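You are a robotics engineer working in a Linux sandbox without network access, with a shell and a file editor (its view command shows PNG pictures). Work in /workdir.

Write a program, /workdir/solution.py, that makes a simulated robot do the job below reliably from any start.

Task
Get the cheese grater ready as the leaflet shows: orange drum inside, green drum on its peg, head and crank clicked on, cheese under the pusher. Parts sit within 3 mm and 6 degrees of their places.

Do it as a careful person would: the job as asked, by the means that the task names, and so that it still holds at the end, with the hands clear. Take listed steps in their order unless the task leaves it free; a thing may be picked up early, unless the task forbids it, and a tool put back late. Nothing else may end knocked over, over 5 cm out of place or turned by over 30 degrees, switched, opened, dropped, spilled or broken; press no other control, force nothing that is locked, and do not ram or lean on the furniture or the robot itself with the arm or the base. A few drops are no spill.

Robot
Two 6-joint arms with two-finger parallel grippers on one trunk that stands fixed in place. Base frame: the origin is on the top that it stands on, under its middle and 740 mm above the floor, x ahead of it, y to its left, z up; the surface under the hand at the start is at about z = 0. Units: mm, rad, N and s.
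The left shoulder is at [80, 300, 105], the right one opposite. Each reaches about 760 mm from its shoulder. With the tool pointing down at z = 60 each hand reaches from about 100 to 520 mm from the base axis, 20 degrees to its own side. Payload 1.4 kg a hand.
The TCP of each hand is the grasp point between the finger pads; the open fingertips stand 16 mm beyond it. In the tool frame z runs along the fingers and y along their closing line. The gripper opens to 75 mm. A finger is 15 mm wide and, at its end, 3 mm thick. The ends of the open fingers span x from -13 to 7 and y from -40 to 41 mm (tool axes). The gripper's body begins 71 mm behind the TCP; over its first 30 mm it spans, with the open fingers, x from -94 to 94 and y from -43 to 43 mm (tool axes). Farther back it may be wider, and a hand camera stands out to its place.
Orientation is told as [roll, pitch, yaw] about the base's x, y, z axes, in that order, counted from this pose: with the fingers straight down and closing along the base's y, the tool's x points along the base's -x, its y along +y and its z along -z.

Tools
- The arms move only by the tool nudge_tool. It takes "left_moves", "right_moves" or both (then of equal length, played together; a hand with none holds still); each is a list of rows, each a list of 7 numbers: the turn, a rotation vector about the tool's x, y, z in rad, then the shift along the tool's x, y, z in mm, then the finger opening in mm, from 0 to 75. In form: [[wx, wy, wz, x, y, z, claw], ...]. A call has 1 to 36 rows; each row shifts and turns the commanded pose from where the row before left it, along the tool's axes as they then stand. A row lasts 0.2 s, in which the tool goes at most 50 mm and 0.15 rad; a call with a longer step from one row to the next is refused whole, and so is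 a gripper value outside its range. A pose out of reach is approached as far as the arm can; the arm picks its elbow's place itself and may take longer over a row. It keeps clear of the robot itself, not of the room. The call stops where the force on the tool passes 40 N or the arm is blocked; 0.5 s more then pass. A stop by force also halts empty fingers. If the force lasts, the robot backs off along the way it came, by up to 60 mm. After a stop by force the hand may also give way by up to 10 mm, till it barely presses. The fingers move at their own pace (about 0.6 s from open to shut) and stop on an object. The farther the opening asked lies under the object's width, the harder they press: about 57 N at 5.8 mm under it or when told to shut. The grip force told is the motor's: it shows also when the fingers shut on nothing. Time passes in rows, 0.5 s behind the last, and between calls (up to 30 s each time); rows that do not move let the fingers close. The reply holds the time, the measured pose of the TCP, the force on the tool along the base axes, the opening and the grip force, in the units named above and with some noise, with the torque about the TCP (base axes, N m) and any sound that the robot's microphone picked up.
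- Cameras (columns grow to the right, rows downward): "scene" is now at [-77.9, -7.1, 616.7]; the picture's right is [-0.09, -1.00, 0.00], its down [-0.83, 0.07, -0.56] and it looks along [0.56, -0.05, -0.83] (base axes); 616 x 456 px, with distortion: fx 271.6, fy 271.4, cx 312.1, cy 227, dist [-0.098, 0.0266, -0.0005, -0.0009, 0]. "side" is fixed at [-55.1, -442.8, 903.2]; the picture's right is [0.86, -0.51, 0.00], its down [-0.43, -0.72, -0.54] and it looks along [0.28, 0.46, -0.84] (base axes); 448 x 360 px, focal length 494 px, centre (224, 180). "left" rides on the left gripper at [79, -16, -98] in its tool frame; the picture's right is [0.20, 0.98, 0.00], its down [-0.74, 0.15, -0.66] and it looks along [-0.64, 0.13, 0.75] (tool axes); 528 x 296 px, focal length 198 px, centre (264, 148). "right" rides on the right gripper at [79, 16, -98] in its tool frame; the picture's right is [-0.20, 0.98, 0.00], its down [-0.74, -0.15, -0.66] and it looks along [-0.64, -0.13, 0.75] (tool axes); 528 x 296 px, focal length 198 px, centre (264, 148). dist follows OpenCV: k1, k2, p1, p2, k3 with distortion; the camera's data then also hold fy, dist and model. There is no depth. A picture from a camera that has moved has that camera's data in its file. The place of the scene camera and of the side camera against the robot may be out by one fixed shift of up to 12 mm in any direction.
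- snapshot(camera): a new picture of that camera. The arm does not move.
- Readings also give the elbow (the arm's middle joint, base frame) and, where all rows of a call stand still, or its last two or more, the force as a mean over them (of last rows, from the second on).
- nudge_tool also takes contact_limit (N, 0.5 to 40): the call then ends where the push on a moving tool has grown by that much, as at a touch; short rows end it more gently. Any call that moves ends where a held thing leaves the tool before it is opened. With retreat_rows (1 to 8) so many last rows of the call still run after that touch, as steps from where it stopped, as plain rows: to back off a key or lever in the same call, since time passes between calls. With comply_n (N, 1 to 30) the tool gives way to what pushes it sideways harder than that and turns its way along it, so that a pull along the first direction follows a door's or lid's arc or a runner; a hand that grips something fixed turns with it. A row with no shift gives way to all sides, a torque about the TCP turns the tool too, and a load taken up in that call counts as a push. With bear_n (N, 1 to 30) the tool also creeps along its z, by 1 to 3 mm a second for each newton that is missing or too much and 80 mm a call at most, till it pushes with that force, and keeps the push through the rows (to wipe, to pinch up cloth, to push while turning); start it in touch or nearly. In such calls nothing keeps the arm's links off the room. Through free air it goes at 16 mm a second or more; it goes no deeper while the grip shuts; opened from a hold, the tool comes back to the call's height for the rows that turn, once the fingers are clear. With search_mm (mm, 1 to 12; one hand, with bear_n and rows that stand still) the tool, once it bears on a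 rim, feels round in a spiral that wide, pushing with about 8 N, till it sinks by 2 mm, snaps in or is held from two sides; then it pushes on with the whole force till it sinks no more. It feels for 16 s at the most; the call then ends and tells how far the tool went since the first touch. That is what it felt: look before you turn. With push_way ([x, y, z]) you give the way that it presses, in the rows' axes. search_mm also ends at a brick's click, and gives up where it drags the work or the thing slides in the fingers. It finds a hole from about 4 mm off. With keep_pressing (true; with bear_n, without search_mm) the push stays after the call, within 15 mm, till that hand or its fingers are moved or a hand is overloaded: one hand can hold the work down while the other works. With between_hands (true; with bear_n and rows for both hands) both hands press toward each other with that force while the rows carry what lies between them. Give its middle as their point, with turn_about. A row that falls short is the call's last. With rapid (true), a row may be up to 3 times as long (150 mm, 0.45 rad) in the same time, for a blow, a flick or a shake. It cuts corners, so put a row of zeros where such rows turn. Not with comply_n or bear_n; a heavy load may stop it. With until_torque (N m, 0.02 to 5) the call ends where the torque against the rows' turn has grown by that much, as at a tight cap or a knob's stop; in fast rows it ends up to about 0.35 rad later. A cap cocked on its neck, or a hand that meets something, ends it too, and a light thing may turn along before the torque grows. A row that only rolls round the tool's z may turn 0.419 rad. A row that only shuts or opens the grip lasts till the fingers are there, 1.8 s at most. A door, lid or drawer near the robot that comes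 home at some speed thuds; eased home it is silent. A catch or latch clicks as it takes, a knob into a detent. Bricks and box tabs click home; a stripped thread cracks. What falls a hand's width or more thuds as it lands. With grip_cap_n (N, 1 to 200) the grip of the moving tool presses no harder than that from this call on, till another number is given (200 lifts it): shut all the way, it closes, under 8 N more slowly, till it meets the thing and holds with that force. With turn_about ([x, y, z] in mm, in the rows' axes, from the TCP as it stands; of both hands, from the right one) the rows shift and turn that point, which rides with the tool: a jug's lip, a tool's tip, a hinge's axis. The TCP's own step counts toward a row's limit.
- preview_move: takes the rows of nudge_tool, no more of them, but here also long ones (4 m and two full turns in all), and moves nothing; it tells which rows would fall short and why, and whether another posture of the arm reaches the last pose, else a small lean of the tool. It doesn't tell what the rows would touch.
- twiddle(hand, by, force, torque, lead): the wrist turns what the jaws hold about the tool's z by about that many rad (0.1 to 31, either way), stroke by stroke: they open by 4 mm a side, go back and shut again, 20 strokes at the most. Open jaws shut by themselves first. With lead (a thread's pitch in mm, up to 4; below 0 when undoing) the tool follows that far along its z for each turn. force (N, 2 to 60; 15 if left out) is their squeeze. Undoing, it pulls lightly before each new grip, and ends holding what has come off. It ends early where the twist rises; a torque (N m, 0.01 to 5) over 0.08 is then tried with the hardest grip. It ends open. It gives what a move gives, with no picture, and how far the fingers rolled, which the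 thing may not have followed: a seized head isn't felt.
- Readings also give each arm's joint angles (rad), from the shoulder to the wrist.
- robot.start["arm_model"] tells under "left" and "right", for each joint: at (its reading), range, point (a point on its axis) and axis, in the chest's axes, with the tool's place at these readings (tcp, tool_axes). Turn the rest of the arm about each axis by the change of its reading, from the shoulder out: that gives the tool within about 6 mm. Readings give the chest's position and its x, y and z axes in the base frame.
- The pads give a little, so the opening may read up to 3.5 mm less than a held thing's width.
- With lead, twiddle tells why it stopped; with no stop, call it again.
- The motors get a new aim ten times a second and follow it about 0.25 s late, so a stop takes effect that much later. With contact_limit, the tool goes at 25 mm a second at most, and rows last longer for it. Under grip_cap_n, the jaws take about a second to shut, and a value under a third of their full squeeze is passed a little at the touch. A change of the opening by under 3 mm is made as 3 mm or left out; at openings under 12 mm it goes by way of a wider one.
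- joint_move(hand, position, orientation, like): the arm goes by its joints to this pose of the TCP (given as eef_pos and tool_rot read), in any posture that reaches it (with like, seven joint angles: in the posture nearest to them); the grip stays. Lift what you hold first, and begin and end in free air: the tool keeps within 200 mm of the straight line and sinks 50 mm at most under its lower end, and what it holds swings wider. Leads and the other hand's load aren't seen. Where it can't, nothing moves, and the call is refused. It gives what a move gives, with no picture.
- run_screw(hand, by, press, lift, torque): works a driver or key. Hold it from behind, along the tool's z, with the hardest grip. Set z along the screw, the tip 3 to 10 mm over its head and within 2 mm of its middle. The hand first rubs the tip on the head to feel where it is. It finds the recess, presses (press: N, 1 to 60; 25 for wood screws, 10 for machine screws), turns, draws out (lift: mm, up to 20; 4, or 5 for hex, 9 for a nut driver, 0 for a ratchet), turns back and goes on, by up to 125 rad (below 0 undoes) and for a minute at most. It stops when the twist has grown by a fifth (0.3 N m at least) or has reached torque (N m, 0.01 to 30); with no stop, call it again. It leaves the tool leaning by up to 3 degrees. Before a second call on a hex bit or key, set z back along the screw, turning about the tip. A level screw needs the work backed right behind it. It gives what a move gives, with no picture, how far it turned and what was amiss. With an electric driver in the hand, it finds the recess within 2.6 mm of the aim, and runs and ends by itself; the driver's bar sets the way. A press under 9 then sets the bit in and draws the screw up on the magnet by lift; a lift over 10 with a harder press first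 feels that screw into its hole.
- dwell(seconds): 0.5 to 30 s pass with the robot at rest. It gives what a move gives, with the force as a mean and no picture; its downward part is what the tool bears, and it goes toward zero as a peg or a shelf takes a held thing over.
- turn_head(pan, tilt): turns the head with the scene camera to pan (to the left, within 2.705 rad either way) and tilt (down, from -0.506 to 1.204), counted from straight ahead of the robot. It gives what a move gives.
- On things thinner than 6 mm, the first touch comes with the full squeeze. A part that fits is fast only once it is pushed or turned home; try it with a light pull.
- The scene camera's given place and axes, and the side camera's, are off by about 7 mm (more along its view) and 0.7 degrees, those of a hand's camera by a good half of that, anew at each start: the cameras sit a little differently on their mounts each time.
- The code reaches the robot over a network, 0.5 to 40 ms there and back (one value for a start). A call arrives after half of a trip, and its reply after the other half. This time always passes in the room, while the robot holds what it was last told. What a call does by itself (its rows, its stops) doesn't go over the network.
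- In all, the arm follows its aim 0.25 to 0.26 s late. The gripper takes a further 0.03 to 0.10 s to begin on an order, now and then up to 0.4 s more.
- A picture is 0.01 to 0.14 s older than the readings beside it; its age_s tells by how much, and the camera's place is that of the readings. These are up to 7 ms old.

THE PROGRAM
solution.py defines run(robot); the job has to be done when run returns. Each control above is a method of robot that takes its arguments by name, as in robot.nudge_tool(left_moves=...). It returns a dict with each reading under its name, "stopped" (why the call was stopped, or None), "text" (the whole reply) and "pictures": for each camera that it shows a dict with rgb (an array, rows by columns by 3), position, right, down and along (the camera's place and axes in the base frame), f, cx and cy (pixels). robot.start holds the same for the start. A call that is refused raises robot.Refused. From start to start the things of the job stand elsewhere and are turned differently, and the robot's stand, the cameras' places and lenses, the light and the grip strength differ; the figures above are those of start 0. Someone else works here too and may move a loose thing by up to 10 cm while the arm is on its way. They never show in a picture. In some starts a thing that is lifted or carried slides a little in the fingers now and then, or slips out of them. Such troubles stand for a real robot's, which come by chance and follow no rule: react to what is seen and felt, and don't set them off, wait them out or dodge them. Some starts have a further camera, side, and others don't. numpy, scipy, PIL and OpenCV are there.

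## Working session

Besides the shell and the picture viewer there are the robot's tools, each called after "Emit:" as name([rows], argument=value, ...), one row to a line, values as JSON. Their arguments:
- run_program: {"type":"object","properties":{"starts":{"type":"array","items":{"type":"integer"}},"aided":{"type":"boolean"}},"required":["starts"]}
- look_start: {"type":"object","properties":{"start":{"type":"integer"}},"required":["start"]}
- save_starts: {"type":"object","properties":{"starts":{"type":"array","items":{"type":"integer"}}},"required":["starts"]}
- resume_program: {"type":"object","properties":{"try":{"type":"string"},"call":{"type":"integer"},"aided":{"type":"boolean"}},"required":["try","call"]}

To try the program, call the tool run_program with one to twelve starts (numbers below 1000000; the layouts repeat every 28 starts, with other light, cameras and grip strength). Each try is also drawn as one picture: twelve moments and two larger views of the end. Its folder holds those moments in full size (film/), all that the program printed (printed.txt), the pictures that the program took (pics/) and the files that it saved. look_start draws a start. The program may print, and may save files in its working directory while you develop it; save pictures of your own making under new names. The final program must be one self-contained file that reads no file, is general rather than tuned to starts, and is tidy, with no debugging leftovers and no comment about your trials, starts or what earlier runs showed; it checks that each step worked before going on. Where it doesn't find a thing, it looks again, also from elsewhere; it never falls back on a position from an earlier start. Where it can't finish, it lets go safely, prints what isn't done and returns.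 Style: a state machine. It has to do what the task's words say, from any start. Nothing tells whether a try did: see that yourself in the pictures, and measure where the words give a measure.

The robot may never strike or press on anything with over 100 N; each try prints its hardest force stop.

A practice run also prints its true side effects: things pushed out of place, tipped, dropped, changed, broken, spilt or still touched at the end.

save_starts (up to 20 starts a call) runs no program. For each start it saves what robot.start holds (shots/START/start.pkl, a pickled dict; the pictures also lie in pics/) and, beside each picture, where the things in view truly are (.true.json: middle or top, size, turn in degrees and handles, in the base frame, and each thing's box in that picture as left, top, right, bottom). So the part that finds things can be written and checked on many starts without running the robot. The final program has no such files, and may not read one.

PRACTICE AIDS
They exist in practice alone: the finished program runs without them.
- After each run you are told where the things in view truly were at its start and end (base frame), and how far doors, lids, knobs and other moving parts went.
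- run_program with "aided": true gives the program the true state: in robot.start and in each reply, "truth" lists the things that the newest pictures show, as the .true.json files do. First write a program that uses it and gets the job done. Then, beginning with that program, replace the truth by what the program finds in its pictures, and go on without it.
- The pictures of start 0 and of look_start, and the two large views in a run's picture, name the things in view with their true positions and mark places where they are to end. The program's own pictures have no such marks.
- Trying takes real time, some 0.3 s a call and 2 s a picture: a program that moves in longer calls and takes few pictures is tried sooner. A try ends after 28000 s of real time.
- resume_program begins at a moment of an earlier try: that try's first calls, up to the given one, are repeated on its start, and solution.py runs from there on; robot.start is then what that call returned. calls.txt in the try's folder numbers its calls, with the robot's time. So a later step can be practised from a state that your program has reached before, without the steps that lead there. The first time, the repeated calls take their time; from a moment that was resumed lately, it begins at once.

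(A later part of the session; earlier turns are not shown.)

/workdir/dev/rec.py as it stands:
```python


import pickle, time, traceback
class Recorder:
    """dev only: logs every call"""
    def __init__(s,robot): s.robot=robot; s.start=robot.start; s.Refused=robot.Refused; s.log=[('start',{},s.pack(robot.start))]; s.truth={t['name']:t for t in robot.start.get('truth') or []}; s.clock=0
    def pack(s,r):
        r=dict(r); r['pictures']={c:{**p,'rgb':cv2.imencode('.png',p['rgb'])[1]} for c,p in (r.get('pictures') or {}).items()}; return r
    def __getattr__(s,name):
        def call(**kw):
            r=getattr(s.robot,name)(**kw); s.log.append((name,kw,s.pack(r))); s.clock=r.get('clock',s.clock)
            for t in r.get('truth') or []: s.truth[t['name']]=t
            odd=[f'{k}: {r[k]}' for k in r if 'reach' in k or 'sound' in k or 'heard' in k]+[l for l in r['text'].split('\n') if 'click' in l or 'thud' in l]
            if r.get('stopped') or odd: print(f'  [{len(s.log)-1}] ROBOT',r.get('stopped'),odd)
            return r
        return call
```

```bash
cd /workdir; cat p/70_skills*; cat dev/tail.py; cat dev/build.sh; cat dev/ed.py; cat dev/tr.sh
```

```text
# ---------------------------------------------------------------- looking and moving


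class Observer(Body):
    """The robot with its picture of the world."""

    def __init__(self, robot):
        super().__init__(robot)
        self.world, self.doubted = World(self.fixed_cameras), set()
        self.world.follow(self.postures())

    def send(self, rows, **options):
        try:
            super().send(rows, **options)
        finally:
            self.world.follow(self.postures())

    def look(self, cameras, watched=()):
        """Brings the world up to date. The watched parts have to be seen where they are thought to be."""
        pictures = self.pictures(cameras)
        self.world.follow(self.postures())
        scores = self.world.update(pictures, watched)
        self.doubted -= {name for name, score in scores.items() if score.share > FAIR_FIT}
        self.doubted |= {name for name in scores.keys() & SEATS if scores[name].count > 40 and scores[name].share < 0.2}
        lost = [name for name in watched if scores[name].share < POOR_FIT]
        if lost and len(cameras) < len(self.gains):
            return self.look(list(self.gains), watched)
        if lost:
            self.doubted.update(lost)
            raise Trouble(f"the {lost[0]} is not where it was")

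    def trim(self, hand):
        """After a move through free air: allows for what the joints fell short by."""
        arm = self.arms[hand]
        arm.trim = np.clip(arm.trim + 0.6 * (arm.goal - arm.q), -0.06, 0.06)

    def travel(self, hand, q, floor=0.0):
        arm, space = self.arms[hand], Space(self.world, hand)
        space.floor = max(space.floor, floor)
        corners = [arm.q, *space.route(arm.q, q, max(arm.width, arm.claw))]
        arm.trim = np.zeros(6)
        self.play({hand: np.vstack([paced(hand, leg, 0.8 if len(space.load) else 1) for leg in zip(corners, corners[1:])])})
        self.trim(hand)

    def joints(self, hand, tools):
        q = Space(self.world, hand).joints_leaning(tools)
        if joint_room(q).min() < -0.03:
            raise Trouble(f"a pose is out of the {hand} arm's reach")
        return np.clip(q, JOINT_LOW + 0.015, JOINT_HIGH - 0.015)

    def glide(self, hand, tool, speed=0.35, touch=False):
        """Takes the tool to a pose in a straight line."""
        arm, now = self.arms[hand], self.world.pose(hand)
        step = to_step(inv(now) @ tool)
        corners = self.joints(hand, np.array([now @ from_step(step * share) for share in np.linspace(0, 1, 6)]))
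        self.play({hand: paced(hand, corners, speed)})
        if not touch:
            self.trim(hand)

    def draw(self, hand, offset, speed):
        """Shifts the tool by an offset, or by as much of it as the arm can."""
        tools = shift(np.outer(np.linspace(1, 0, 13), offset)) @ self.world.pose(hand)
        reached = joint_room(Space(self.world, hand).joints_leaning(tools)) > -0.02
        self.glide(hand, tools[reached.argmax()], speed)

    def park(self, hand):
        if abs(self.arms[hand].q - PARKED * MIRROR[hand]).max() > 0.1:
            self.travel(hand, PARKED * MIRROR[hand])

    def overview(self, variant):
        """Pictures of the whole table from all cameras; each variant looks from other places."""
        pictures, rng = [], np.random.default_rng(variant)
        for hand in HANDS:
            self.park(hand)
        for hand in HANDS:
            for k, q in enumerate(OVERVIEWS * MIRROR[hand]):
                q = np.clip(q + rng.normal(size=6) * 40 * min(variant, 1) / JOINT_LEVERS, JOINT_LOW + 0.1, JOINT_HIGH - 0.1)
                if Space(self.world, hand).clearance(q[None], OPEN)[0] > 14:
                    self.arms[hand].claw = 14 if 0 < k < len(OVERVIEWS) - 1 else OPEN
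                    with suppress(NoWay):
                        self.travel(hand, q, TALLEST_PART)
                        pictures += self.pictures([hand])
            self.park(hand)
        return pictures + self.pictures(self.fixed_cameras)

    def refresh(self, pictures):
        """Checks all things against an overview and searches it for those that have moved or are missing."""
        scores = self.world.update(pictures, list(self.world.local.keys() - SCENERY))
        gone = [name for name in SHAPES if name not in self.world.local or name in scores and scores[name].share < FAIR_FIT]
        last_seen = {name: self.world.pose(name) for name in gone if name in self.world.local}
        for name in gone:
            self.world.forget(name)
        for name in gone:
            find(self.world, pictures, name, last_seen.get(name))
        self.doubted = set()


# ---------------------------------------------------------------- handling the parts


class Worker(Observer):
    def tool_for(self, move, T):
        """The tool's pose that puts the held part at T, with the hand turned about as planned."""
        held = inv(self.world.pose(move.hand)) @ self.world.pose(move.name)
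        return SHAPES[move.name].twin_near(T, move.target @ move.grip.pose @ held) @ inv(held)

    def grip(self, move):
        """Brings the open fingers round a part by eye and shuts them."""
        name, hand, arm, shape = move.name, move.hand, self.arms[move.hand], SHAPES[move.name]

        def aim():
            if np.any(np.array(shape.mismatch(self.world.pose(name), move.source)) > (15, 0.2)):
                raise Trouble(f"the {name} has moved")
            return shape.twin_near(self.world.pose(name), move.source) @ move.grip.pose

        arm.claw = move.grip.opening
        self.travel(hand, self.joints(hand, aim() @ BACK))
        for back, leeway in ((BACK, (6, 3, 10)), (SAME, (2, 1.2, 2))):
            for attempt in range(4):
                if attempt or back is BACK:
                    self.look([hand], [name])
                if (abs(inv(aim() @ back) @ self.world.pose(hand))[:3, 3] < leeway).all():
                    break
                self.glide(hand, aim() @ back)
        self.set_claw(hand, 0, shape.squeeze)
        self.world.loosen(name, spread(1.5 * DEG, 1))
        if abs(arm.width - move.grip.width) > min(5, 0.7 * move.grip.width):
            raise Trouble(f"the fingers missed the {name}")

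    def carries(self, move):
        return self.world.carrier(move.name) == move.hand and self.arms[move.hand].width > 0.4 * move.grip.width

    def lift(self, move):
        """Takes up the gripped part's weight and raises it, or draws it out of its seat."""
        name, hand, arm = move.name, move.hand, self.arms[move.hand]
        up = Z * LIFT
        if name in SEATS and in_seat(self.world, name, 15):
            up = way_out(name, place_of(self.world, name)) * (SEATS[name].depth + SEATS[name].lead - standing_out(self.world, name)[1])
        self.world.attach(name, hand)
        arm.force, arm.force_at = Z * SHAPES[name].weight, apply(self.world.local[name], SHAPES[name].mesh.centre)
        self.draw(hand, up, 0.25)
        self.world.loosen(name, spread(DEG, 0.5) * max(1, SHAPES[name].weight / 2))

    def put_down(self, move):
        """Lowers the held part, which hangs over its target, till it stands there."""
        for height, speed in ((10, 0.35), (-2.5, 0.12)):
            with suppress(Trouble):
                self.look([move.hand], [move.name])
            self.glide(move.hand, self.tool_for(move, shift(0, 0, height) @ move.target), speed, touch=height < 0)

    def sink(self, hand):
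        """Lowers the hand till its load meets what lies below."""
        space, drops = Space(self.world, hand), np.arange(0, 400, 2)
        touching = space.gaps(apply(shift(np.outer(drops, -Z)) @ self.world.pose(hand), space.load[:, :3]), 0).min(1) < 0
        self.draw(hand, -Z * drops[touching.argmax()], 0.15)

    def relax(self, hands):
        """Takes the push off the hands and lets them rest where they are."""
        for hand in hands:
            self.arms[hand].force = Z * sum(SHAPES[name].weight for name in self.world.local if self.world.carrier(name) == hand)
        self.play({hand: [self.arms[hand].q] for hand in hands})

    def let_go(self, move):
        self.world.attach(move.name, SEATS[move.name].host if move.seated and in_seat(self.world, move.name) else None)
        self.relax([move.hand])
        self.set_claw(move.hand, move.grip.opening)
        self.world.loosen(move.name, spread(2 * DEG, 1.5))
        self.draw(move.hand, -STAND_OFF * self.world.pose(move.hand)[:3, 2], 0.4)

    def carry_stand(self, move, track):
        """Carries the stand low along a track, holding it level, and sets it down at its end."""
        self.glide(move.hand, self.tool_for(move, shift(0, 0, STAND_LIFT) @ track[0]), 0.25)
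        self.look([move.hand], ["stand"])
        tools = [self.tool_for(move, shift(0, 0, STAND_LIFT) @ T) for T in track]
        self.play({move.hand: paced(move.hand, self.joints(move.hand, np.array([self.world.pose(move.hand), *tools])), 0.7)})
        self.trim(move.hand)
        self.put_down(move)

    def tool_at_seat(self, move, distance):
        place = place_of(self.world, move.name)
        return self.tool_for(move, shift(way_out(move.name, place) * distance) @ place)

    def approach_seat(self, move, watch):
        """Brings the held part before its seat, and the other hand's camera beside it; returns the cameras to go by."""
        seat, hand, other = SEATS[move.name], move.hand, OTHER[move.hand]
        self.travel(hand, self.joints(hand, self.tool_at_seat(move, seat.depth + seat.lead)))
        self.world.shake(move.name, CREEP, 1)
        if watch:
            place, end = place_of(self.world, move.name), self.tool_at_seat(move, seat.short)
            out = way_out(move.name, place)
            mouth = apply(place, seat.tip) + out * (seat.depth + 15)
            own = unit(mouth - (end @ CAMERA[hand])[:3, 3])
            busy = Space(self.world, hand).joints(np.array([end, end @ BACK]))
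            view = plan_view(self.world, other, mouth, [out, own - out * (own @ out)], busy)
            if view is not None:
                self.arms[other].claw = OPEN
                with suppress(NoWay):
                    self.travel(other, view)

    def line_up(self, move):
        """Brings the held part just before the mouth of its seat, by eye."""
        seat = SEATS[move.name]
        for gap in (12, 9, 7, 6, 6):
            self.glide(move.hand, self.tool_at_seat(move, seat.depth + gap), 0.2)
            self.look(HANDS, [move.name, seat.host])
            aside, out = standing_out(self.world, move.name)
            if norm(aside) < seat.slack and out < seat.depth + 11:
                break

    def push(self, move, force, brace):
        """Sets the force with which the held part is pushed toward its seat, and with which a bracing hand pushes back."""
        T, shape, tip = self.world.pose(move.name), SHAPES[move.name], SEATS[move.name].tip
        out = way_out(move.name, place_of(self.world, move.name))
        point = apply(T, tip) + out * (out @ T[:3, :3] @ (shape.mesh.centre - tip))
        forces = {move.hand: Z * shape.weight - out * force, **({brace.hand: out * (force + 1)} if brace else {})}
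        for hand, value in forces.items():
            self.arms[hand].force, self.arms[hand].force_at = value, apply(inv(self.world.pose(hand)), point)

    def wiggle(self, move, tool, radius):
        """Circles the held part across its way in, and twists it a little, about a pose of the tool."""
        tip, out = apply(self.world.pose(move.name), SEATS[move.name].tip), way_out(move.name, place_of(self.world, move.name))
        t = np.linspace(0, 1, 34)
        steps = np.c_[np.outer(np.sin(17 * t) * 0.7 * DEG, out), apply(aligning(Z, out) @ turn("z", 24 * t), X)]
        steps *= np.interp(t, (0, 0.85, 1), (0, radius, 0))[:, None]
        self.play({move.hand: self.joints(move.hand, np.array([about(tip, from_step(step)) @ tool for step in steps]))})

    def feed(self, move, brace):
        """Slides the lined-up part in step by step. Where it sticks, it is wiggled and pushed harder.

        Tells whether it has got home; a part that clicks on has to be heard doing so.
        """
        name, seat, clicks = move.name, SEATS[move.name], self.clicks
        (aside, out), stride, force, stalls = standing_out(self.world, name), 13, 0, 0
        while stalls < 3:
            entered = out < seat.depth - 4
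            goal = max(out - stride, min(out - 1, seat.short - 2 * (seat.push > 0)))
            tool = shift(aside * entered) @ self.tool_at_seat(move, goal)
            self.push(move, force, brace)
            self.glide(move.hand, tool, 0.12, touch=True)
            if stride < 5 and self.clicks == clicks:
                self.wiggle(move, tool, 1.5 if entered else 3 + stalls)
            self.world.shake(name, CREEP, force / 10)
            self.look(HANDS, [name, seat.host])
            before, (aside, out) = out, standing_out(self.world, name)
            if self.clicks > clicks or name not in CLICK_ON and out < seat.short + 1:
                return True
            if norm(aside) > 5:
                return False
            stride, most = (13 if out < goal + 2 and not force else 3), seat.push if entered else min(seat.push, 4)
            if out > before - 1.2:
                force, stalls = min(most, 1.4 * force + 2.5), stalls + (force >= most)
        return out < seat.short + 3

    def insert(self, move, brace):
        self.look(HANDS, [move.name, SEATS[move.name].host])
        for _ in range(4):
            self.line_up(move)
            home = self.feed(move, brace)
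            self.relax([each.hand for each in (move, brace) if each])
            if home:
                return
        raise Trouble(f"the {move.name} does not go home")




# ---- dev only
np.set_printoptions(precision=1,suppress=True,linewidth=200)
TN={'grater stand':'stand','catch cup':'cup','coarse drum':'orange drum','fine drum':'green drum','cheddar cube':'cheese','food pusher':'pusher','grater head':'head','grater crank':'crank','short beech board':'board','cheese grater leaflet':'leaflet'}
NT={v:k for k,v in TN.items()}
def fmt(v): return '('+' '.join(f'{x:.1f}' for x in np.ravel(v))+')'
MOST_TROUBLES=4
def run(robot):
    import builtins
    global print
    F=open('trace.txt','w'); rec=Recorder(robot); snaps=[]; t0=time.process_time()
    def log(*a): builtins.print(*a,file=F,flush=True)
    def print(*a):
        log('!!',*a)
        if 'ROBOT' not in str(a[0]): builtins.print(*a)
    def versus(w,n):
        t=rec.truth.get(NT[n]); s=''
        if n not in w.local: return ' unknown'
        T=w.pose(n); c=apply(T,SHAPES[n].mesh.centre)
        if n in SEATS and SEATS[n].host in w.local:
            a,o=standing_out(w,n); ang=SHAPES[n].mismatch(T,place_of(w,n))[1]/DEG
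            if norm(a)<25 and o<150:
                s+=f' aside{fmt(a)} out {o:.1f} ang {ang:.1f}'
                h=rec.truth.get(NT[SEATS[n].host])
                if t and h:
                    H=shift(h['centre'])@turn('z',h['yaw']*DEG)@shift(-SHAPES[SEATS[n].host].mesh.centre)
                    s+=' TRUE'+fmt(t['centre']-apply(H@SEATS[n].pose,SHAPES[n].mesh.centre))
        if t:
            per={'board':180,'pusher':180,'cheese':90}.get(n,360)
            dy=0 if SHAPES[n].round else (heading(T)/DEG-t['yaw']+per/2)%per-per/2
            tilt=angle_between(T[:3,2],Z)/DEG if n!='cheese' else math.acos(min(1,abs(T[2,:3]).max()))/DEG
            s+=f' err{fmt(c-t["centre"])} dyaw {dy:.1f} tilt {tilt:.1f}/{t["tilt"]:.0f}'
        return s
    def snap(tag,pictures):
        snaps.append((tag,len(rec.log)-1,pickle.dumps({**vars(job.world),'postures':{h:tuple(p) for h,p in job.world.postures.items()}}),
                      [(p.camera,p.index,{h:tuple(v) for h,v in p.postures.items()}) for p in pictures]))
    pi=Picture.__init__
    def pinit(self,*a): pi(self,*a); self.index=len(rec.log)-1
    Picture.__init__=pinit
    up=World.update
    def update(self,pictures,watched):
        snap('before '+','.join(watched),pictures); sc=up(self,pictures,watched); snap('after',pictures)
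        low=' '.join(f'{n}:{s.share:.2f}/{s.count:.0f}' for n,s in sc.items() if n not in watched and s.count>25 and s.share<.4)
        for k,n in enumerate(watched): log(f'  [{len(rec.log)-1}] {n} {sc[n].share:.2f}/{sc[n].count:.0f}'+versus(self,n)+(' LOW '+low if low and not k else ''))
        return sc
    World.update=update
    fe=find_everything
    def fe2(f,p):
        job.worker.world=w=fe(f,p); snap('after',p)
        for n in SHAPES: log('  found',n,versus(w,n))
        log('  walls',w.walls)
        return w
    globals()['find_everything']=fe2
    def wrapm(cls,name,pre):
        f=getattr(cls,name)
        def g(self,*a,**k):
            pre(self,*a,**k); return f(self,*a,**k)
        g.__name__=name; setattr(cls,name,g)
    def state(name):
        def pre(self):
            m=self.move
            log(f'{name.upper()} [{len(rec.log)-1}] t={rec.clock:.0f} cpu={time.process_time()-t0:.0f}'+(f' {m.name} {m.hand} seated={m.seated} cost {m.cost:.1f} w{m.grip.width:.0f} at{fmt(m.grip.pose[:3,3])} z{fmt((m.source@m.grip.pose)[:3,2])}->{fmt((m.target@m.grip.pose)[:3,2])} {fmt(m.source[:3,3])}->{fmt(m.target[:3,3])}' if name=='take' else ''))
        wrapm(Job,name,pre)
    for n,f in list(vars(Job).items()):
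        if callable(f) and f.__code__.co_argcount==1 and n not in ('run','todo'): state(n)
    wrapm(Worker,'push',lambda s,m,f,b: log(f'    push {f:.1f}') if f else 0)
    wrapm(Worker,'line_up',lambda s,m: log('    line up'))
    sd=Body.send
    def send(self,rows,**o):
        try: sd(self,rows,**o)
        finally:
            r=rec.log[-1][2]
            for h in rows:
                if norm(self.arms[h].force_now)>2 and self.arms[h].force_now[2]<5: log('      ft',h,r.get(h+'_ft_force'),r.get(h+'_ft_torque'),'want',fmt(-self.arms[h].force_now))
    Body.send=send
    events=[]; depth=[0]
    def ev(name):
        f=getattr(World,name)
        def g(self,*a):
            if not depth[0] and name!='update' and snaps and self is job.world: events.append((len(snaps),name,({h:tuple(p) for h,p in a[0].items()},) if name=='follow' else a))
            depth[0]+=1
            try: return f(self,*a)
            finally: depth[0]-=1
        setattr(World,name,g)
    for n in ('follow','attach','loosen','shake','update','put','forget'): ev(n)
    sc_=Body.set_claw
    def set_claw(self,hand,opening,*a,**k):
        sc_(self,hand,opening,*a,**k); log(f'  [{len(rec.log)-1}] claw {hand} {opening:.0f} -> {self.arms[hand].width} force {rec.log[-1][2].get(hand+"_finger_force")}')
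    Body.set_claw=set_claw
    try:
        job=Job(rec); job.run()
    except Exception: print(traceback.format_exc()[-700:])
    finally:
        for n in SEATS: log('  END',n,versus(job.world,n))
        builtins.print(f'calls {len(rec.log)} clock {rec.clock:.0f} cpu {time.process_time()-t0:.0f}')
        pickle.dump((rec.log,snaps),open('log.pkl','wb')); pickle.dump(events,open('events.pkl','wb'))
#!/bin/bash
# build.sh [final]
cd /workdir; cat p/*.py > solution.py
[ "$1" = final ] || cat dev/rec.py dev/tail.py >> solution.py
python3 -m py_compile solution.py && wc -l solution.py
import glob,os
os.chdir('/workdir')
def sub(f,a,b):
    f=f if '/' in f else glob.glob(f'p/{f}*')[0]
    s=open(f).read(); assert a in s,(f,a); open(f,'w').write(s.replace(a,b))
def between(f,a,b,new):
    f=f if '/' in f else glob.glob(f'p/{f}*')[0]
    s=open(f).read(); i=s.index(a); j=s.index(b,i+1) if b else len(s); open(f,'w').write(s[:i]+new+s[j:])
#!/bin/bash
# tr.sh RUN START 'regex to begin at' nlines [width]
grep -m1 -A${4:-40} -E "$3" /workdir/runs/$(printf %03d $1)_start$2/trace.txt | sed 's/ LOW.*//' | cut -c1-${5:-150}
```

```bash
cd /workdir; ls runs | tail -8
```

```text
019_start10
019_start3
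019_start5
019_start7
020_start10
020_start3
020_start5
020_start7
```

```bash
cd /workdir; sed 's/ LOW.*//' runs/020_start3/trace.txt | cut -c1-150 | grep -n -E "^(TAKE|!!)" ; dev/tr.sh 20 3 'TAKE.*orange' 130 130
```

```text
15:TAKE [33] t=78 cpu=38 cup right seated=False cost 0.1 w4 at(42.0 -3.0 50.1) z(0.3 0.4 -0.9)->(0.5 -0.1 -0.9) (397.5 72.3 12.8)->(500.0 -480.0 0.0)
29:TAKE [55] t=135 cpu=41 head left seated=False cost 0.2 w45 at(6.2 0.0 121.7) z(0.5 -0.1 -0.9)->(0.5 0.0 -0.9) (240.1 93.0 13.2)->(350.0 315.0 0.0)
41:TAKE [73] t=163 cpu=44 stand right seated=False cost 2.2 w51 at(40.1 -35.3 78.0) z(0.0 0.0 -1.0)->(0.0 0.0 -1.0) (221.4 -102.7 10.8)->(326.0 0.0 12.0)
56:TAKE [97] t=197 cpu=47 cup right seated=True cost 0.1 w4 at(42.1 -1.6 50.7) z(0.3 -0.1 -1.0)->(0.1 0.3 -1.0) (500.5 -483.4 0.7)->(304.9 57.1 30.5)
81:TAKE [134] t=246 cpu=52 green drum right seated=True cost 0.1 w54 at(-2.1 0.0 81.6) z(0.3 0.0 -0.9)->(0.3 0.2 -0.9) (361.3 -290.0 12.1)->(369.9 -44.1 
111:TAKE [179] t=314 cpu=58 head left seated=True cost 3.1 w45 at(5.7 0.0 121.3) z(0.8 0.0 -0.6)->(-0.2 -0.7 -0.6) (352.5 315.6 1.3)->(284.4 -20.5 98.4)
159:!!   [237] ROBOT None ['heard: snap']
167:TAKE [245] t=426 cpu=68 orange drum right seated=False cost 5.8 w54 at(-5.6 0.0 57.1) z(0.7 0.7 -0.3)->(-0.2 0.4 -0.9) (225.8 239.6 13.9)->(222.6 -179
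182:TAKE [270] t=469 cpu=73 orange drum left seated=True cost 1.2 w58 at(-5.7 0.0 -0.7) z(0.6 -0.3 -0.7)->(-0.0 -0.7 -0.7) (216.2 -183.7 43.7)->(299.5 34.
242:TAKE [350] t=604 cpu=87 crank right seated=True cost 3.4 w26 at(-1.6 -0.9 20.3) z(0.2 0.1 -1.0)->(0.4 0.9 -0.2) (215.5 -453.1 13.5)->(271.1 -69.0 156.
307:!!   [426] ROBOT None ['heard: snap']
317:TAKE [437] t=745 cpu=98 cheese right seated=True cost 1.0 w36 at(0.0 0.0 41.0) z(0.0 0.0 -1.0)->(0.2 1.0 0.0) (225.4 -346.5 12.6)->(285.7 -11.6 204.4)
320:!! take: the cheese is not where it was
333:TAKE [479] t=837 cpu=107 cheese right seated=True cost 1.2 w36 at(3.4 0.0 40.4) z(0.0 0.3 -0.9)->(0.2 0.9 -0.3) (283.7 -317.7 12.5)->(287.1 -13.1 204.
409:!! fit: the cheese does not go home
418:TAKE [614] t=1036 cpu=122 cheese right seated=True cost 1.3 w36 at(-8.7 0.0 36.0) z(0.0 0.5 -0.9)->(0.3 0.8 -0.5) (285.8 -298.9 29.8)->(283.8 -32.3 18
492:TAKE [736] t=1202 cpu=135 pusher right seated=True cost 0.9 w46 at(3.5 0.0 61.0) z(0.9 -0.0 -0.5)->(0.3 0.8 -0.5) (434.6 167.1 11.0)->(283.4 -32.3 220
529:!! The grater is ready.
TAKE [245] t=426 cpu=68 orange drum right seated=False cost 5.8 w54 at(-5.6 0.0 57.1) z(0.7 0.7 -0.3)->(-0.2 0.4 -0.9) (225.8 239.
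  [248] orange drum 0.79/194 err(4.8 7.7 1.6) dyaw 0.0 tilt 0.4/0
  [250] orange drum 0.79/193 err(4.6 7.6 1.4) dyaw 0.0 tilt 0.4/0
  [252] orange drum 0.70/259 err(4.5 7.6 1.3) dyaw 0.0 tilt 0.5/0
  [254] orange drum 0.68/264 err(4.5 7.4 1.2) dyaw 0.0 tilt 0.5/0
  [256] orange drum 0.71/260 err(4.8 7.3 1.2) dyaw 0.0 tilt 0.5/0
  [257] claw right 0 -> 53.0 force 57.5
  [259] orange drum 0.67/244 err(4.1 7.0 1.9) dyaw 0.0 tilt 1.4/1
SET_ASIDE [259] t=448 cpu=70
  [262] orange drum 0.73/242 err(8.1 6.2 2.3) dyaw 0.0 tilt 90.3/89
  [264] orange drum 0.74/243 err(8.0 5.5 2.2) dyaw 0.0 tilt 91.3/90
RELEASE [265] t=465 cpu=72
  [267] claw right 75 -> 74.9 force 0.1
  [270] orange drum 0.69/246 err(7.3 5.7 1.3) dyaw 0.0 tilt 92.3/91
CHOOSE [270] t=469 cpu=73
TAKE [270] t=469 cpu=73 orange drum left seated=True cost 1.2 w58 at(-5.7 0.0 -0.7) z(0.6 -0.3 -0.7)->(-0.0 -0.7 -0.7) (216.2 -183
  [273] orange drum 0.72/221 err(7.3 6.2 0.8) dyaw 0.0 tilt 91.8/91
  [275] orange drum 0.71/221 err(7.2 6.4 0.8) dyaw 0.0 tilt 91.9/91
  [277] orange drum 0.70/216 err(7.2 6.5 0.8) dyaw 0.0 tilt 91.9/91
  [279] orange drum 0.72/255 err(8.1 7.8 -0.4) dyaw 0.0 tilt 93.0/91
  [281] orange drum 0.75/251 err(7.8 7.6 -0.2) dyaw 0.0 tilt 92.9/91
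  [282] claw left 0 -> 56.7 force 57.7
  [284] orange drum 0.71/239 err(7.9 8.1 1.1) dyaw 0.0 tilt 93.4/92
FIT [284] t=491 cpu=75
  [289] orange drum 0.72/398 aside(-4.3 1.2 2.3) out 127.6 ang 2.3 TRUE(30.9 123.4 2.3) err(6.3 8.6 1.5) dyaw 0.0 tilt 90.1/90
  [289] head 0.87/203 aside(2.5 -1.7 -0.0) out 0.1 ang 1.7 TRUE(0.6 -1.4 0.1) err(8.4 7.4 0.9) dyaw -0.5 tilt 0.9/1
    line up
  [292] orange drum 0.69/381 aside(-0.0 0.0 -1.7) out 94.3 ang 1.0 TRUE(26.9 89.4 -1.7) err(7.0 8.8 1.4) dyaw 0.0 tilt 90.5/90
  [292] head 0.76/221 aside(3.2 -1.9 -0.0) out 0.1 ang 2.2 TRUE(0.6 -1.4 0.1) err(8.5 7.4 0.8) dyaw -0.8 tilt 1.3/1
  [295] orange drum 0.73/369 aside(0.6 -0.2 -0.7) out 89.0 ang 0.4 TRUE(26.9 84.4 -0.7) err(6.5 8.4 1.3) dyaw 0.0 tilt 90.5/90
  [295] head 0.70/213 aside(3.4 -1.9 -0.0) out 0.0 ang 2.3 TRUE(0.6 -1.4 0.1) err(8.5 7.3 0.8) dyaw -0.9 tilt 1.4/1
  [298] orange drum 0.77/319 aside(-1.4 0.4 0.9) out 75.3 ang 0.3 TRUE(20.9 71.4 0.3) err(7.1 8.6 1.8) dyaw 0.0 tilt 90.6/90
  [298] head 0.73/203 aside(3.7 -1.9 -0.0) out -0.1 ang 2.5 TRUE(0.6 -1.4 0.1) err(8.3 7.2 0.6) dyaw -1.0 tilt 1.7/1
  [301] orange drum 0.75/313 aside(-2.0 0.6 1.5) out 61.3 ang 0.1 TRUE(16.9 58.4 0.3) err(6.7 8.3 2.1) dyaw 0.0 tilt 90.4/90
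  [301] head 0.79/207 aside(3.9 -2.0 0.0) out -0.2 ang 2.6 TRUE(0.6 -1.4 0.1) err(8.3 7.2 0.6) dyaw -1.0 tilt 1.8/1
  [304] orange drum 0.75/302 aside(-2.4 0.7 1.6) out 50.6 ang 0.5 TRUE(12.9 48.4 1.3) err(7.0 8.1 1.5) dyaw 0.0 tilt 90.9/91
  [304] head 0.85/211 aside(4.0 -2.0 0.0) out -0.2 ang 2.6 TRUE(0.6 -1.4 0.1) err(8.1 7.2 0.5) dyaw -1.0 tilt 1.9/1
  [308] orange drum 0.74/302 aside(-2.1 0.6 1.5) out 47.3 ang 0.4 TRUE(12.9 45.4 1.3) err(6.4 7.9 1.2) dyaw 0.0 tilt 90.8/90
  [308] head 0.82/211 aside(4.1 -1.9 0.0) out -0.3 ang 2.6 TRUE(0.6 -1.4 0.1) err(8.0 7.3 0.5) dyaw -1.0 tilt 2.0/1
  [311] orange drum 0.75/296 aside(-2.3 0.6 1.3) out 36.5 ang 0.8 TRUE(8.9 35.4 1.3) err(7.0 7.7 1.1) dyaw 0.0 tilt 91.2/91
  [311] head 0.80/228 aside(4.1 -1.8 0.0) out -0.3 ang 2.6 TRUE(0.6 -1.4 0.1) err(7.9 7.3 0.4) dyaw -0.9 tilt 2.1/1
  [315] orange drum 0.74/294 aside(-2.1 0.6 1.4) out 32.6 ang 0.5 TRUE(7.9 31.4 1.3) err(7.3 7.9 0.9) dyaw 0.0 tilt 90.7/90
  [315] head 0.83/228 aside(4.1 -1.8 0.0) out -0.4 ang 2.6 TRUE(0.6 -1.4 0.1) err(7.9 7.4 0.4) dyaw -0.9 tilt 2.0/1
  [318] orange drum 0.74/286 aside(-2.1 0.6 -0.6) out 21.4 ang 0.4 TRUE(4.9 20.4 -0.7) err(7.1 8.1 0.9) dyaw 0.0 tilt 90.8/90
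  [318] head 0.83/241 aside(4.1 -1.8 0.0) out -0.4 ang 2.6 TRUE(0.6 -1.4 0.1) err(7.8 7.4 0.4) dyaw -0.8 tilt 2.1/1
  [321] orange drum 0.74/279 aside(-1.9 0.5 -0.5) out 9.0 ang 0.2 TRUE(1.9 9.4 -0.7) err(6.8 7.2 0.9) dyaw 0.0 tilt 90.6/90
  [321] head 0.81/256 aside(4.0 -1.8 0.0) out -0.4 ang 2.5 TRUE(0.6 -1.4 0.1) err(7.8 7.4 0.5) dyaw -0.8 tilt 2.0/1
  [324] orange drum 0.71/272 aside(-0.9 0.3 -0.7) out 2.8 ang 0.8 TRUE(0.9 2.4 -0.7) err(6.7 8.0 0.8) dyaw 0.0 tilt 90.8/90
  [324] head 0.77/258 aside(3.9 -1.8 0.0) out -0.4 ang 2.5 TRUE(0.6 -1.4 0.1) err(7.8 7.3 0.5) dyaw -0.8 tilt 1.9/1
  [328] orange drum 0.71/274 aside(-1.3 0.4 -0.6) out 2.6 ang 0.8 TRUE(-0.1 2.4 -0.7) err(7.4 7.9 1.0) dyaw 0.0 tilt 91.0/91
  [328] head 0.73/264 aside(3.8 -1.8 0.0) out -0.4 ang 2.5 TRUE(0.6 -1.4 0.1) err(7.9 7.3 0.5) dyaw -0.8 tilt 1.9/1
    push 2.5
      ft left [-0.2, 4.5, 1.7] [0.14, -0.02, 0.09] want (0.7 2.4 -0.9)
      ft left [1.0, 3.4, 1.1] [0.08, 0.04, 0.04] want (0.7 2.4 -0.9)
  [332] orange drum 0.71/269 aside(0.0 -0.0 0.6) out 1.9 ang 0.6 TRUE(-0.0 1.4 -0.7) err(6.8 8.4 1.7) dyaw 0.0 tilt 90.7/90
  [332] head 0.81/258 aside(-0.4 0.4 -0.0) out -0.3 ang 1.8 TRUE(0.6 -1.4 0.1) err(6.1 7.8 0.7) dyaw 0.7 tilt 1.2/1
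    push 4.0
      ft left [1.4, 6.5, -1.6] [-0.03, 0.01, -0.15] want (1.1 3.9 -0.8)
      ft left [1.7, 4.9, 0.5] [0.11, -0.01, -0.02] want (1.1 3.9 -0.8)
  [336] orange drum 0.73/259 aside(0.5 -0.2 0.4) out 1.9 ang 0.2 TRUE(-0.1 2.4 -0.7) err(6.9 8.0 1.9) dyaw 0.0 tilt 91.5/91
  [336] head 0.78/273 aside(-0.6 0.3 -0.0) out -0.3 ang 1.9 TRUE(0.2 -1.6 0.1) err(5.9 8.3 0.8) dyaw -0.2 tilt 1.5/1
    push 4.0
      ft left [1.3, 6.4, 0.8] [0.02, 0.03, -0.09] want (1.0 3.9 -0.8)
      ft left [2.3, 4.9, 0.7] [0.13, 0.04, -0.04] want (1.0 3.9 -0.8)
  [340] orange drum 0.75/252 aside(0.6 -0.2 0.6) out 1.9 ang 0.3 TRUE(0.9 1.4 -0.7) err(6.7 8.6 2.2) dyaw 0.0 tilt 91.7/92
  [340] head 0.76/276 aside(-0.6 0.2 -0.0) out -0.2 ang 1.9 TRUE(-0.8 -1.6 0.1) err(6.7 7.9 0.8) dyaw -0.1 tilt 1.5/1
    push 4.0
      ft left [1.3, 5.8, 0.2] [0.0, 0.01, -0.14] want (1.0 3.9 -0.8)
      ft left [3.2, 5.8, 1.8] [0.08, 0.08, -0.02] want (1.0 3.9 -0.8)
  [344] orange drum 0.72/261 aside(0.5 -0.2 0.6) out 2.1 ang 0.3 TRUE(0.9 2.4 -0.7) err(6.7 8.4 2.3) dyaw 0.0 tilt 91.8/92
  [344] head 0.75/275 aside(-0.6 0.1 -0.0) out -0.2 ang 1.9 TRUE(-0.8 -1.6 0.1) err(6.6 8.5 0.9) dyaw 0.0 tilt 1.7/2
RELEASE [345] t=600 cpu=86
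  [347] claw left 75 -> 74.6 force 0.1
  [350] orange drum 0.78/232 aside(1.1 -0.3 0.6) out 2.6 ang 1.0 TRUE(0.9 2.4 -0.7) err(7.2 7.8 1.8) dyaw 0.0 tilt 90.9/91
CHOOSE [350] t=604 cpu=87
TAKE [350] t=604 cpu=87 crank right seated=True cost 3.4 w26 at(-1.6 -0.9 20.3) z(0.2 0.1 -1.0)->(0.4 0.9 -0.2) (215.5 -453.1 13.5
  [354] crank 0.85/88 err(8.7 5.3 1.3) dyaw -0.0 tilt 1.3/0
  [356] crank 0.86/159 err(9.0 5.2 1.5) dyaw -0.1 tilt 0.4/0
  [358] crank 0.93/166 err(8.6 4.1 3.0) dyaw -0.3 tilt 0.7/0
  [360] crank 0.90/160 err(8.9 4.2 3.1) dyaw -0.3 tilt 0.7/0
  [361] claw right 0 -> 24.7 force 58.0
  [363] crank 0.89/121 err(9.3 5.3 3.1) dyaw -0.2 tilt 0.9/0
FIT [363] t=625 cpu=88
  [365] orange drum 0.85/130 aside(0.8 -0.2 0.9) out 2.5 ang 1.2 TRUE(0.9 2.4 -0.7) err(7.0 8.2 1.9) dyaw 0.0 tilt 90.5/91
  [367] orange drum 0.87/122 aside(-0.9 0.2 2.8) out 2.6 ang 1.6 TRUE(0.9 2.4 -0.7) err(5.5 8.9 3.5) dyaw 0.0 tilt 89.9/91
  [369] orange drum 0.74/151 aside(-0.7 0.1 1.8) out 2.2 ang 1.2 TRUE(0.9 2.4 -0.7) err(5.5 8.8 2.9) dyaw 0.0 tilt 90.2/91
  [371] orange drum 0.71/153 aside(-0.6 0.1 1.6) out 2.1 ang 1.1 TRUE(0.9 2.4 -0.7) err(5.5 8.8 3.0) dyaw 0.0 tilt 90.3/91
  [373] orange drum 0.71/153 aside(-0.6 0.1 1.4) out 2.0 ang 1.1 TRUE(0.9 2.4 -0.7) err(5.5 8.7 3.0) dyaw 0.0 tilt 90.4/91
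  [375] claw left 0 -> 56.7 force 57.4
  [379] crank 0.80/124 aside(0.5 -0.2 2.3) out 43.3 ang 0.8 TRUE(-9.5 -36.9 -1.1) err(6.6 4.2 2.8) dyaw 1.0 tilt 90.7/93
  [379] head 0.83/299 aside(-0.2 0.3 -0.0) out 0.4 ang 1.8 TRUE(-0.8 -0.6 0.1) err(6.5 8.9 1.8) dyaw 0.6 tilt 1.4/1
    line up
  [382] crank 0.78/131 aside(0.2 -0.0 -0.5) out 29.5 ang 0.4 TRUE(-6.5 -23.9 -3.1) err(7.3 4.9 2.1) dyaw 4.8 tilt 91.1/93
  [382] head 0.82/306 aside(-0.2 0.4 -0.0) out 0.4 ang 1.8 TRUE(-0.8 -0.6 0.1) err(6.7 9.0 1.8) dyaw 0.7 tilt 1.4/1
  [385] crank 0.77/129 aside(-0.6 0.2 -2.2) out 27.9 ang 0.5 TRUE(-6.5 -21.9 -5.1) err(7.2 4.7 2.5) dyaw -1.8 tilt 91.0/93
  [385] head 0.83/308 aside(-0.1 0.4 -0.0) out 0.4 ang 1.8 TRUE(-0.8 -0.6 0.1) err(6.7 9.1 1.8) dyaw 0.8 tilt 1.4/1
  [388] crank 0.78/134 aside(-0.1 0.1 -1.7) out 24.7 ang 0.5 TRUE(-5.5 -17.9 -4.1) err(6.9 4.0 2.2) dyaw 13.6 tilt 91.4/94
  [388] head 0.83/310 aside(-0.0 0.4 -0.0) out 0.4 ang 1.8 TRUE(-0.8 -0.6 0.1) err(6.7 9.1 2.0) dyaw 0.8 tilt 1.4/1
  [391] crank 0.78/133 aside(0.9 -0.2 -1.6) out 24.2 ang 0.4 TRUE(-3.5 -16.9 -4.1) err(6.1 3.2 2.3) dyaw 11.9 tilt 91.2/94
  [391] head 0.82/315 aside(-0.0 0.4 -0.0) out 0.4 ang 1.8 TRUE(-0.8 -0.6 0.1) err(6.7 9.1 2.0) dyaw 0.8 tilt 1.4/1
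  [394] crank 0.78/131 aside(1.3 -0.3 0.8) out 23.5 ang 0.4 TRUE(-3.5 -16.9 -2.1) err(6.8 3.8 2.7) dyaw -2.5 tilt 91.6/94
  [394] head 0.81/316 aside(-0.0 0.3 -0.0) out 0.5 ang 1.8 TRUE(-0.8 -0.6 0.1) err(6.7 9.1 2.1) dyaw 0.7 tilt 1.4/1
  [397] crank 0.75/135 aside(0.4 -0.1 -0.8) out 13.3 ang 0.2 TRUE(-1.5 -6.9 -3.1) err(6.5 3.7 2.4) dyaw -4.3 tilt 91.4/94
  [397] head 0.83/321 aside(-0.0 0.3 -0.0) out 0.5 ang 1.8 TRUE(-0.8 -0.6 0.1) err(6.6 9.1 2.1) dyaw 0.8 tilt 1.4/1
  [401] crank 0.77/136 aside(-0.4 0.1 -0.1) out 13.0 ang 0.5 TRUE(-1.5 -5.9 -2.1) err(6.0 3.0 2.2) dyaw -11.7 tilt 91.3/94
  [401] head 0.82/328 aside(-0.1 0.3 -0.0) out 0.5 ang 1.7 TRUE(-0.8 -0.6 0.1) err(6.6 8.9 2.2) dyaw 0.8 tilt 1.4/1
    push 2.5
      ft left [2.8, 3.1, 0.8] [0.05, 0.06, -0.03] want (0.9 3.4 0.1)
      ft right [-0.7, -0.3, -0.1] [-0.08, 0.04, -0.05] want (-0.6 -2.4 -0.4)
      ft right [-1.3, -0.4, -2.4] [-0.01, -0.07, -0.06] want (-0.6 -2.4 -0.4)
  [405] crank 0.78/136 aside(-0.6 0.1 0.6) out 11.4 ang 0.9 TRUE(-1.5 -2.9 -2.1) err(6.4 2.5 2.9) dyaw -17.1 tilt 91.6/94
  [405] head 0.83/329 aside(-0.1 0.2 -0.0) out 0.5 ang 1.7 TRUE(-0.8 -1.6 0.1) err(6.4 9.7 2.2) dyaw 0.8 tilt 1.4/1
    push 2.5
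      ft right [-0.9, -1.4, -1.6] [-0.07, -0.02, 0.03] want (-0.6 -2.4 -0.4)
      ft right [-0.6, 0.2, -0.4] [-0.05, 0.06, -0.1] want (-0.6 -2.4 -0.4)
  [409] crank 0.79/138 aside(-0.5 0.1 0.1) out 9.7 ang 0.6 TRUE(-1.5 -1.9 -2.1) err(6.5 2.9 2.5) dyaw -21.2 tilt 91.2/94
  [409] head 0.82/332 aside(-0.2 0.1 -0.0) out 0.6 ang 1.7 TRUE(0.2 -1.6 0.1) err(6.3 9.6 2.2) dyaw 0.8 tilt 1.4/1
    push 2.5
      ft right [-2.3, -1.7, -0.4] [-0.12, 0.01, -0.03] want (-0.6 -2.4 -0.4)
      ft right [-1.6, -2.7, -1.0] [-0.16, 0.09, -0.01] want (-0.6 -2.4 -0.4)
  [413] crank 0.78/137 aside(-0.3 0.1 -1.4) out 8.2 ang 0.6 TRUE(-0.5 -0.9 -3.1) err(6.2 3.4 2.1) dyaw -19.9 tilt 91.3/94
  [413] head 0.84/336 aside(-0.1 0.1 -0.0) out 0.6 ang 1.7 TRUE(0.2 -1.6 0.1) err(6.2 9.7 2.2) dyaw 0.8 tilt 1.4/1
    push 2.5
      ft right [-0.9, -4.0, -0.6] [-0.21, 0.04, 0.06] want (-0.6 -2.4 -0.4)
      ft right [-2.9, -2.5, 0.8] [-0.17, 0.06, -0.07] want (-0.6 -2.4 -0.4)
  [417] crank 0.77/135 aside(0.0 0.0 -1.8) out 7.3 ang 0.7 TRUE(-0.5 0.1 -3.1) err(6.5 3.1 1.7) dyaw -22.9 tilt 91.1/94
  [417] head 0.85/339 aside(-0.1 0.1 -0.0) out 0.5 ang 1.7 TRUE(0.2 -1.6 0.1) err(6.3 9.6 2.2) dyaw 0.9 tilt 1.5/1
    push 6.0
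      ft left [1.2, 4.6, 1.6] [0.21, 0.06, -0.02] want (1.7 6.8 0.2)
      ft right [-1.9, -5.7, 0.4] [-0.36, 0.13, -0.04] want (-1.5 -5.8 -0.5)
      ft right [-1.7, -2.9, 0.7] [-0.18, 0.02, -0.1] want (-1.5 -5.8 -0.5)
```

```bash
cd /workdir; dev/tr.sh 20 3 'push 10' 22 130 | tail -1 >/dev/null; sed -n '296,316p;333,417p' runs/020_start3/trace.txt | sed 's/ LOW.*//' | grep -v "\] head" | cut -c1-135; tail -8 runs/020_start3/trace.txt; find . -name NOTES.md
```

```text
      ft right [-1.9, -5.7, 0.4] [-0.36, 0.13, -0.04] want (-1.5 -5.8 -0.5)
      ft right [-1.7, -2.9, 0.7] [-0.18, 0.02, -0.1] want (-1.5 -5.8 -0.5)
  [421] crank 0.79/163 aside(-0.2 0.1 -2.0) out 6.2 ang 2.4 TRUE(-0.5 1.1 -3.1) err(6.2 2.2 2.3) dyaw -117.7 tilt 89.2/92
    push 10.9
      ft left [0.6, 13.3, 1.7] [0.16, -0.05, -0.17] want (2.9 11.5 0.3)
      ft right [-4.4, -12.5, 3.3] [-0.41, 0.07, 0.09] want (-2.7 -10.6 -0.6)
      ft right [-3.0, -10.9, -0.7] [-0.19, 0.06, 0.06] want (-2.7 -10.6 -0.6)
  [425] crank 0.79/169 aside(-0.3 0.1 -2.0) out 5.3 ang 2.0 TRUE(-0.5 1.1 -3.1) err(6.1 3.4 2.2) dyaw -119.3 tilt 89.6/92
    push 17.8
!!   [426] ROBOT None ['heard: snap']
      ft left [3.1, 16.3, 1.8] [0.35, 0.05, -0.05] want (4.6 18.2 0.5)
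      ft right [-2.9, -14.7, 0.9] [-0.48, 0.05, -0.03] want (-4.3 -17.2 -0.8)
  [428] crank 0.80/172 aside(0.4 -0.1 -1.9) out 4.4 ang 1.8 TRUE(0.5 2.1 -3.1) err(6.2 3.0 2.2) dyaw -113.0 tilt 89.8/92
RELEASE [429] t=736 cpu=98
  [431] claw right 48 -> 47.6 force 0.0
  [434] claw left 75 -> 74.6 force 0.0
  [437] crank 0.69/124 aside(0.7 -0.2 -0.7) out 4.4 ang 1.8 TRUE(0.5 2.1 -3.1) err(6.3 3.5 3.2) dyaw -16.7 tilt 90.4/92
CHOOSE [437] t=745 cpu=98
TAKE [479] t=837 cpu=107 cheese right seated=True cost 1.2 w36 at(3.4 0.0 40.4) z(0.0 0.3 -0.9)->(0.2 0.9 -0.3) (283.7 -317.7 12.5)->(2
  [481] cheese 0.82/56 err(8.2 6.3 -3.7) dyaw 0.7 tilt 0.3/0
  [483] cheese 0.91/80 err(8.3 5.9 -1.5) dyaw 0.7 tilt 0.4/0
  [484] claw right 0 -> 35.6 force 7.5
  [486] cheese 0.92/83 err(8.3 4.9 -1.7) dyaw -0.3 tilt 1.1/0
FIT [486] t=854 cpu=108
  [491] cheese 0.79/150 aside(0.1 -0.4 -0.0) out 81.0 ang 3.0 TRUE(-0.1 -6.0 80.1) err(7.7 7.8 2.3) dyaw -16.8 tilt 2.9/92
    line up
  [494] cheese 0.66/148 aside(-0.5 -1.7 -0.1) out 66.5 ang 0.6 TRUE(-0.1 -6.0 66.1) err(7.5 7.3 1.8) dyaw -29.7 tilt 2.5/92
  [497] cheese 0.61/135 aside(0.7 -0.8 -0.0) out 61.6 ang 0.4 TRUE(0.9 -5.0 61.1) err(7.9 7.5 1.9) dyaw -33.5 tilt 2.3/91
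  [500] cheese 0.79/73 aside(0.1 -1.5 -0.1) out 54.7 ang 1.0 TRUE(-0.1 -6.0 54.1) err(8.1 8.1 2.0) dyaw -17.9 tilt 2.8/92
  [504] cheese 0.80/73 aside(-2.1 -1.5 -0.1) out 54.7 ang 0.7 TRUE(-2.1 -5.0 55.1) err(7.9 7.4 1.0) dyaw -16.8 tilt 2.3/92
  [508] cheese 0.77/73 aside(-1.4 -1.3 -0.0) out 53.7 ang 0.5 TRUE(-1.1 -5.0 54.1) err(7.4 7.9 1.0) dyaw -17.1 tilt 2.3/92
  [512] cheese 0.80/63 aside(-1.5 -0.0 -0.0) out 49.1 ang 0.2 TRUE(-2.1 -3.0 49.1) err(8.2 7.4 1.4) dyaw -18.0 tilt 1.9/91
  [515] cheese 0.77/51 aside(-1.5 -0.8 -0.0) out 43.1 ang 1.1 TRUE(-2.1 -3.0 43.1) err(8.0 6.7 1.3) dyaw -8.6 tilt 2.7/92
  [519] cheese 0.76/53 aside(-2.2 -2.0 -0.1) out 44.0 ang 0.9 TRUE(-3.1 -5.0 44.1) err(8.0 6.9 1.1) dyaw -8.3 tilt 2.5/92
    line up
  [523] cheese 0.62/156 aside(-0.3 -0.6 -0.0) out 64.6 ang 2.0 TRUE(-1.1 -5.0 64.1) err(7.7 7.4 1.7) dyaw -18.6 tilt 3.6/92
  [526] cheese 0.80/69 aside(-0.4 -2.3 -0.1) out 52.2 ang 0.4 TRUE(-1.1 -6.0 52.1) err(7.8 7.9 1.4) dyaw 7.3 tilt 1.5/90
  [529] cheese 0.74/51 aside(-1.6 -2.3 -0.1) out 43.5 ang 0.2 TRUE(-2.1 -5.0 43.1) err(7.6 7.0 1.6) dyaw 40.8 tilt 1.5/90
  [533] cheese 0.74/55 aside(-2.2 -3.1 -0.1) out 43.5 ang 0.3 TRUE(-3.1 -5.0 44.1) err(7.9 6.8 0.5) dyaw -4.4 tilt 2.1/91
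  [537] cheese 0.75/55 aside(-2.3 -3.2 -0.1) out 44.7 ang 0.7 TRUE(-3.1 -5.0 45.1) err(7.5 6.5 0.7) dyaw 6.1 tilt 2.4/92
  [541] cheese 0.76/54 aside(-3.0 -3.1 -0.1) out 43.7 ang 0.2 TRUE(-3.1 -5.0 44.1) err(7.7 6.6 0.7) dyaw 6.5 tilt 2.0/92
    line up
  [545] cheese 0.59/157 aside(-0.7 -2.2 -0.1) out 66.5 ang 2.0 TRUE(-1.1 -6.0 66.1) err(7.2 7.8 1.5) dyaw -28.7 tilt 3.3/92
  [548] cheese 0.64/151 aside(-1.0 -0.8 -0.0) out 63.7 ang 0.7 TRUE(-1.1 -4.0 63.1) err(7.7 7.2 1.8) dyaw 37.8 tilt 1.9/91
  [551] cheese 0.63/152 aside(0.2 -1.3 -0.0) out 65.4 ang 0.5 TRUE(-0.1 -5.0 65.1) err(7.9 7.6 1.4) dyaw 41.2 tilt 2.2/91
  [554] cheese 0.63/137 aside(-0.8 -1.7 -0.1) out 62.1 ang 0.6 TRUE(-1.1 -5.0 61.1) err(7.7 7.3 2.2) dyaw 36.5 tilt 2.2/91
  [557] cheese 0.59/134 aside(0.1 -1.9 -0.1) out 60.8 ang 0.6 TRUE(-0.1 -5.0 60.1) err(7.6 7.2 1.9) dyaw 31.0 tilt 2.3/90
  [560] cheese 0.87/72 aside(2.5 -0.1 0.0) out 54.1 ang 1.7 TRUE(1.9 -3.0 54.1) err(7.5 7.4 1.3) dyaw -5.6 tilt 3.1/91
  [564] cheese 0.87/66 aside(-0.1 -3.2 -0.1) out 50.1 ang 3.9 TRUE(-0.1 -4.0 51.1) err(7.8 5.8 0.3) dyaw -16.7 tilt 1.7/90
  [567] cheese 0.81/57 aside(-4.2 -3.7 -0.1) out 43.2 ang 3.5 TRUE(-4.1 -4.0 44.1) err(6.9 5.0 0.2) dyaw -37.7 tilt 3.0/92
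    line up
  [571] cheese 0.47/161 aside(-0.3 -1.7 -0.0) out 65.4 ang 1.8 TRUE(-1.1 -3.0 66.1) err(7.4 5.3 0.4) dyaw -31.0 tilt 3.3/91
  [574] cheese 0.54/152 aside(0.9 -3.0 -0.1) out 63.2 ang 1.1 TRUE(-0.1 -4.0 64.1) err(7.9 5.2 0.2) dyaw -5.7 tilt 2.5/89
  [577] cheese 0.53/148 aside(0.0 -1.7 -0.0) out 60.9 ang 0.6 TRUE(-0.1 -2.0 61.1) err(7.3 4.7 0.9) dyaw 29.2 tilt 2.0/89
  [580] cheese 0.53/147 aside(0.5 -1.7 -0.0) out 61.7 ang 0.7 TRUE(-0.1 -2.0 62.1) err(7.9 5.0 0.7) dyaw -42.7 tilt 1.9/88
  [583] cheese 0.53/148 aside(-0.7 -0.6 -0.0) out 61.4 ang 0.7 TRUE(-1.1 -0.0 62.1) err(7.8 4.1 0.4) dyaw 37.4 tilt 1.9/88
  [586] cheese 0.66/74 aside(-0.7 -1.7 -0.0) out 48.6 ang 0.5 TRUE(-1.1 -1.0 49.1) err(8.1 4.3 0.6) dyaw -37.7 tilt 1.0/87
  [589] cheese 0.77/64 aside(-1.8 -3.1 -0.1) out 43.3 ang 3.0 TRUE(-2.1 -2.0 44.1) err(7.9 3.0 0.2) dyaw 29.8 tilt 1.9/88
  [593] cheese 0.66/65 aside(-2.2 -4.5 -0.1) out 43.8 ang 0.4 TRUE(-1.4 -4.0 45.1) err(7.2 3.3 -0.3) dyaw 13.3 tilt 1.6/89
  [597] cheese 0.66/66 aside(-2.6 -4.3 -0.1) out 43.9 ang 0.4 TRUE(-1.4 -4.0 45.1) err(7.0 3.1 -0.3) dyaw 19.8 tilt 1.9/89
  [601] cheese 0.62/66 aside(-2.5 -4.5 -0.1) out 44.4 ang 1.0 TRUE(-1.4 -4.0 45.1) err(7.4 2.3 0.1) dyaw 11.7 tilt 2.5/89
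!! fit: the cheese does not go home
RECOVER [602] t=1017 cpu=121
SET_ASIDE [604] t=1020 cpu=121
  [606] cheese 0.81/74 err(6.8 5.7 -0.3) dyaw -1.6 tilt 6.5/13
  [608] cheese 0.84/77 err(7.2 5.0 -1.4) dyaw -0.7 tilt 1.7/6
RELEASE [609] t=1032 cpu=121
  [611] claw right 58 -> 57.7 force 0.0
  [614] cheese 0.84/71 err(7.8 6.2 0.1) dyaw -1.1 tilt 1.0/0
CHOOSE [614] t=1036 cpu=122
!! The grater is ready.
  END cup  aside(1.3 -1.0 0.0) out -0.6 ang 0.6 TRUE(0.7 -0.4 0.0) err(8.9 7.3 0.4) dyaw 0.0 tilt 0.3/0
  END green drum  aside(-0.8 -0.0 0.0) out -0.5 ang 0.1 TRUE(-1.0 0.0 0.5) err(7.5 7.2 0.4) dyaw 0.0 tilt 0.2/0
  END head  aside(0.6 -0.4 0.0) out -0.2 ang 1.9 TRUE(0.2 -1.6 0.1) err(7.2 8.7 1.3) dyaw -0.3 tilt 1.0/1
  END orange drum  aside(-1.9 0.4 0.2) out 1.6 ang 0.8 TRUE(-0.2 2.4 -1.7) err(6.2 8.3 2.8) dyaw 0.0 tilt 90.3/91
  END crank  aside(0.9 -0.2 -1.1) out -0.0 ang 0.9 TRUE(0.1 1.7 -2.1) err(7.5 7.4 1.4) dyaw 7.5 tilt 90.5/91
  END cheese  aside(-2.2 -0.0 -0.0) out 2.5 ang 0.8 TRUE(-2.4 -3.0 -1.9) err(6.9 10.9 5.6) dyaw 27.5 tilt 1.7/91
  END pusher  aside(1.0 -0.3 0.0) out -0.9 ang 1.0 TRUE(-0.4 0.0 -1.9) err(7.6 7.5 2.2) dyaw -1.5 tilt 1.0/1
./NOTES.md
```

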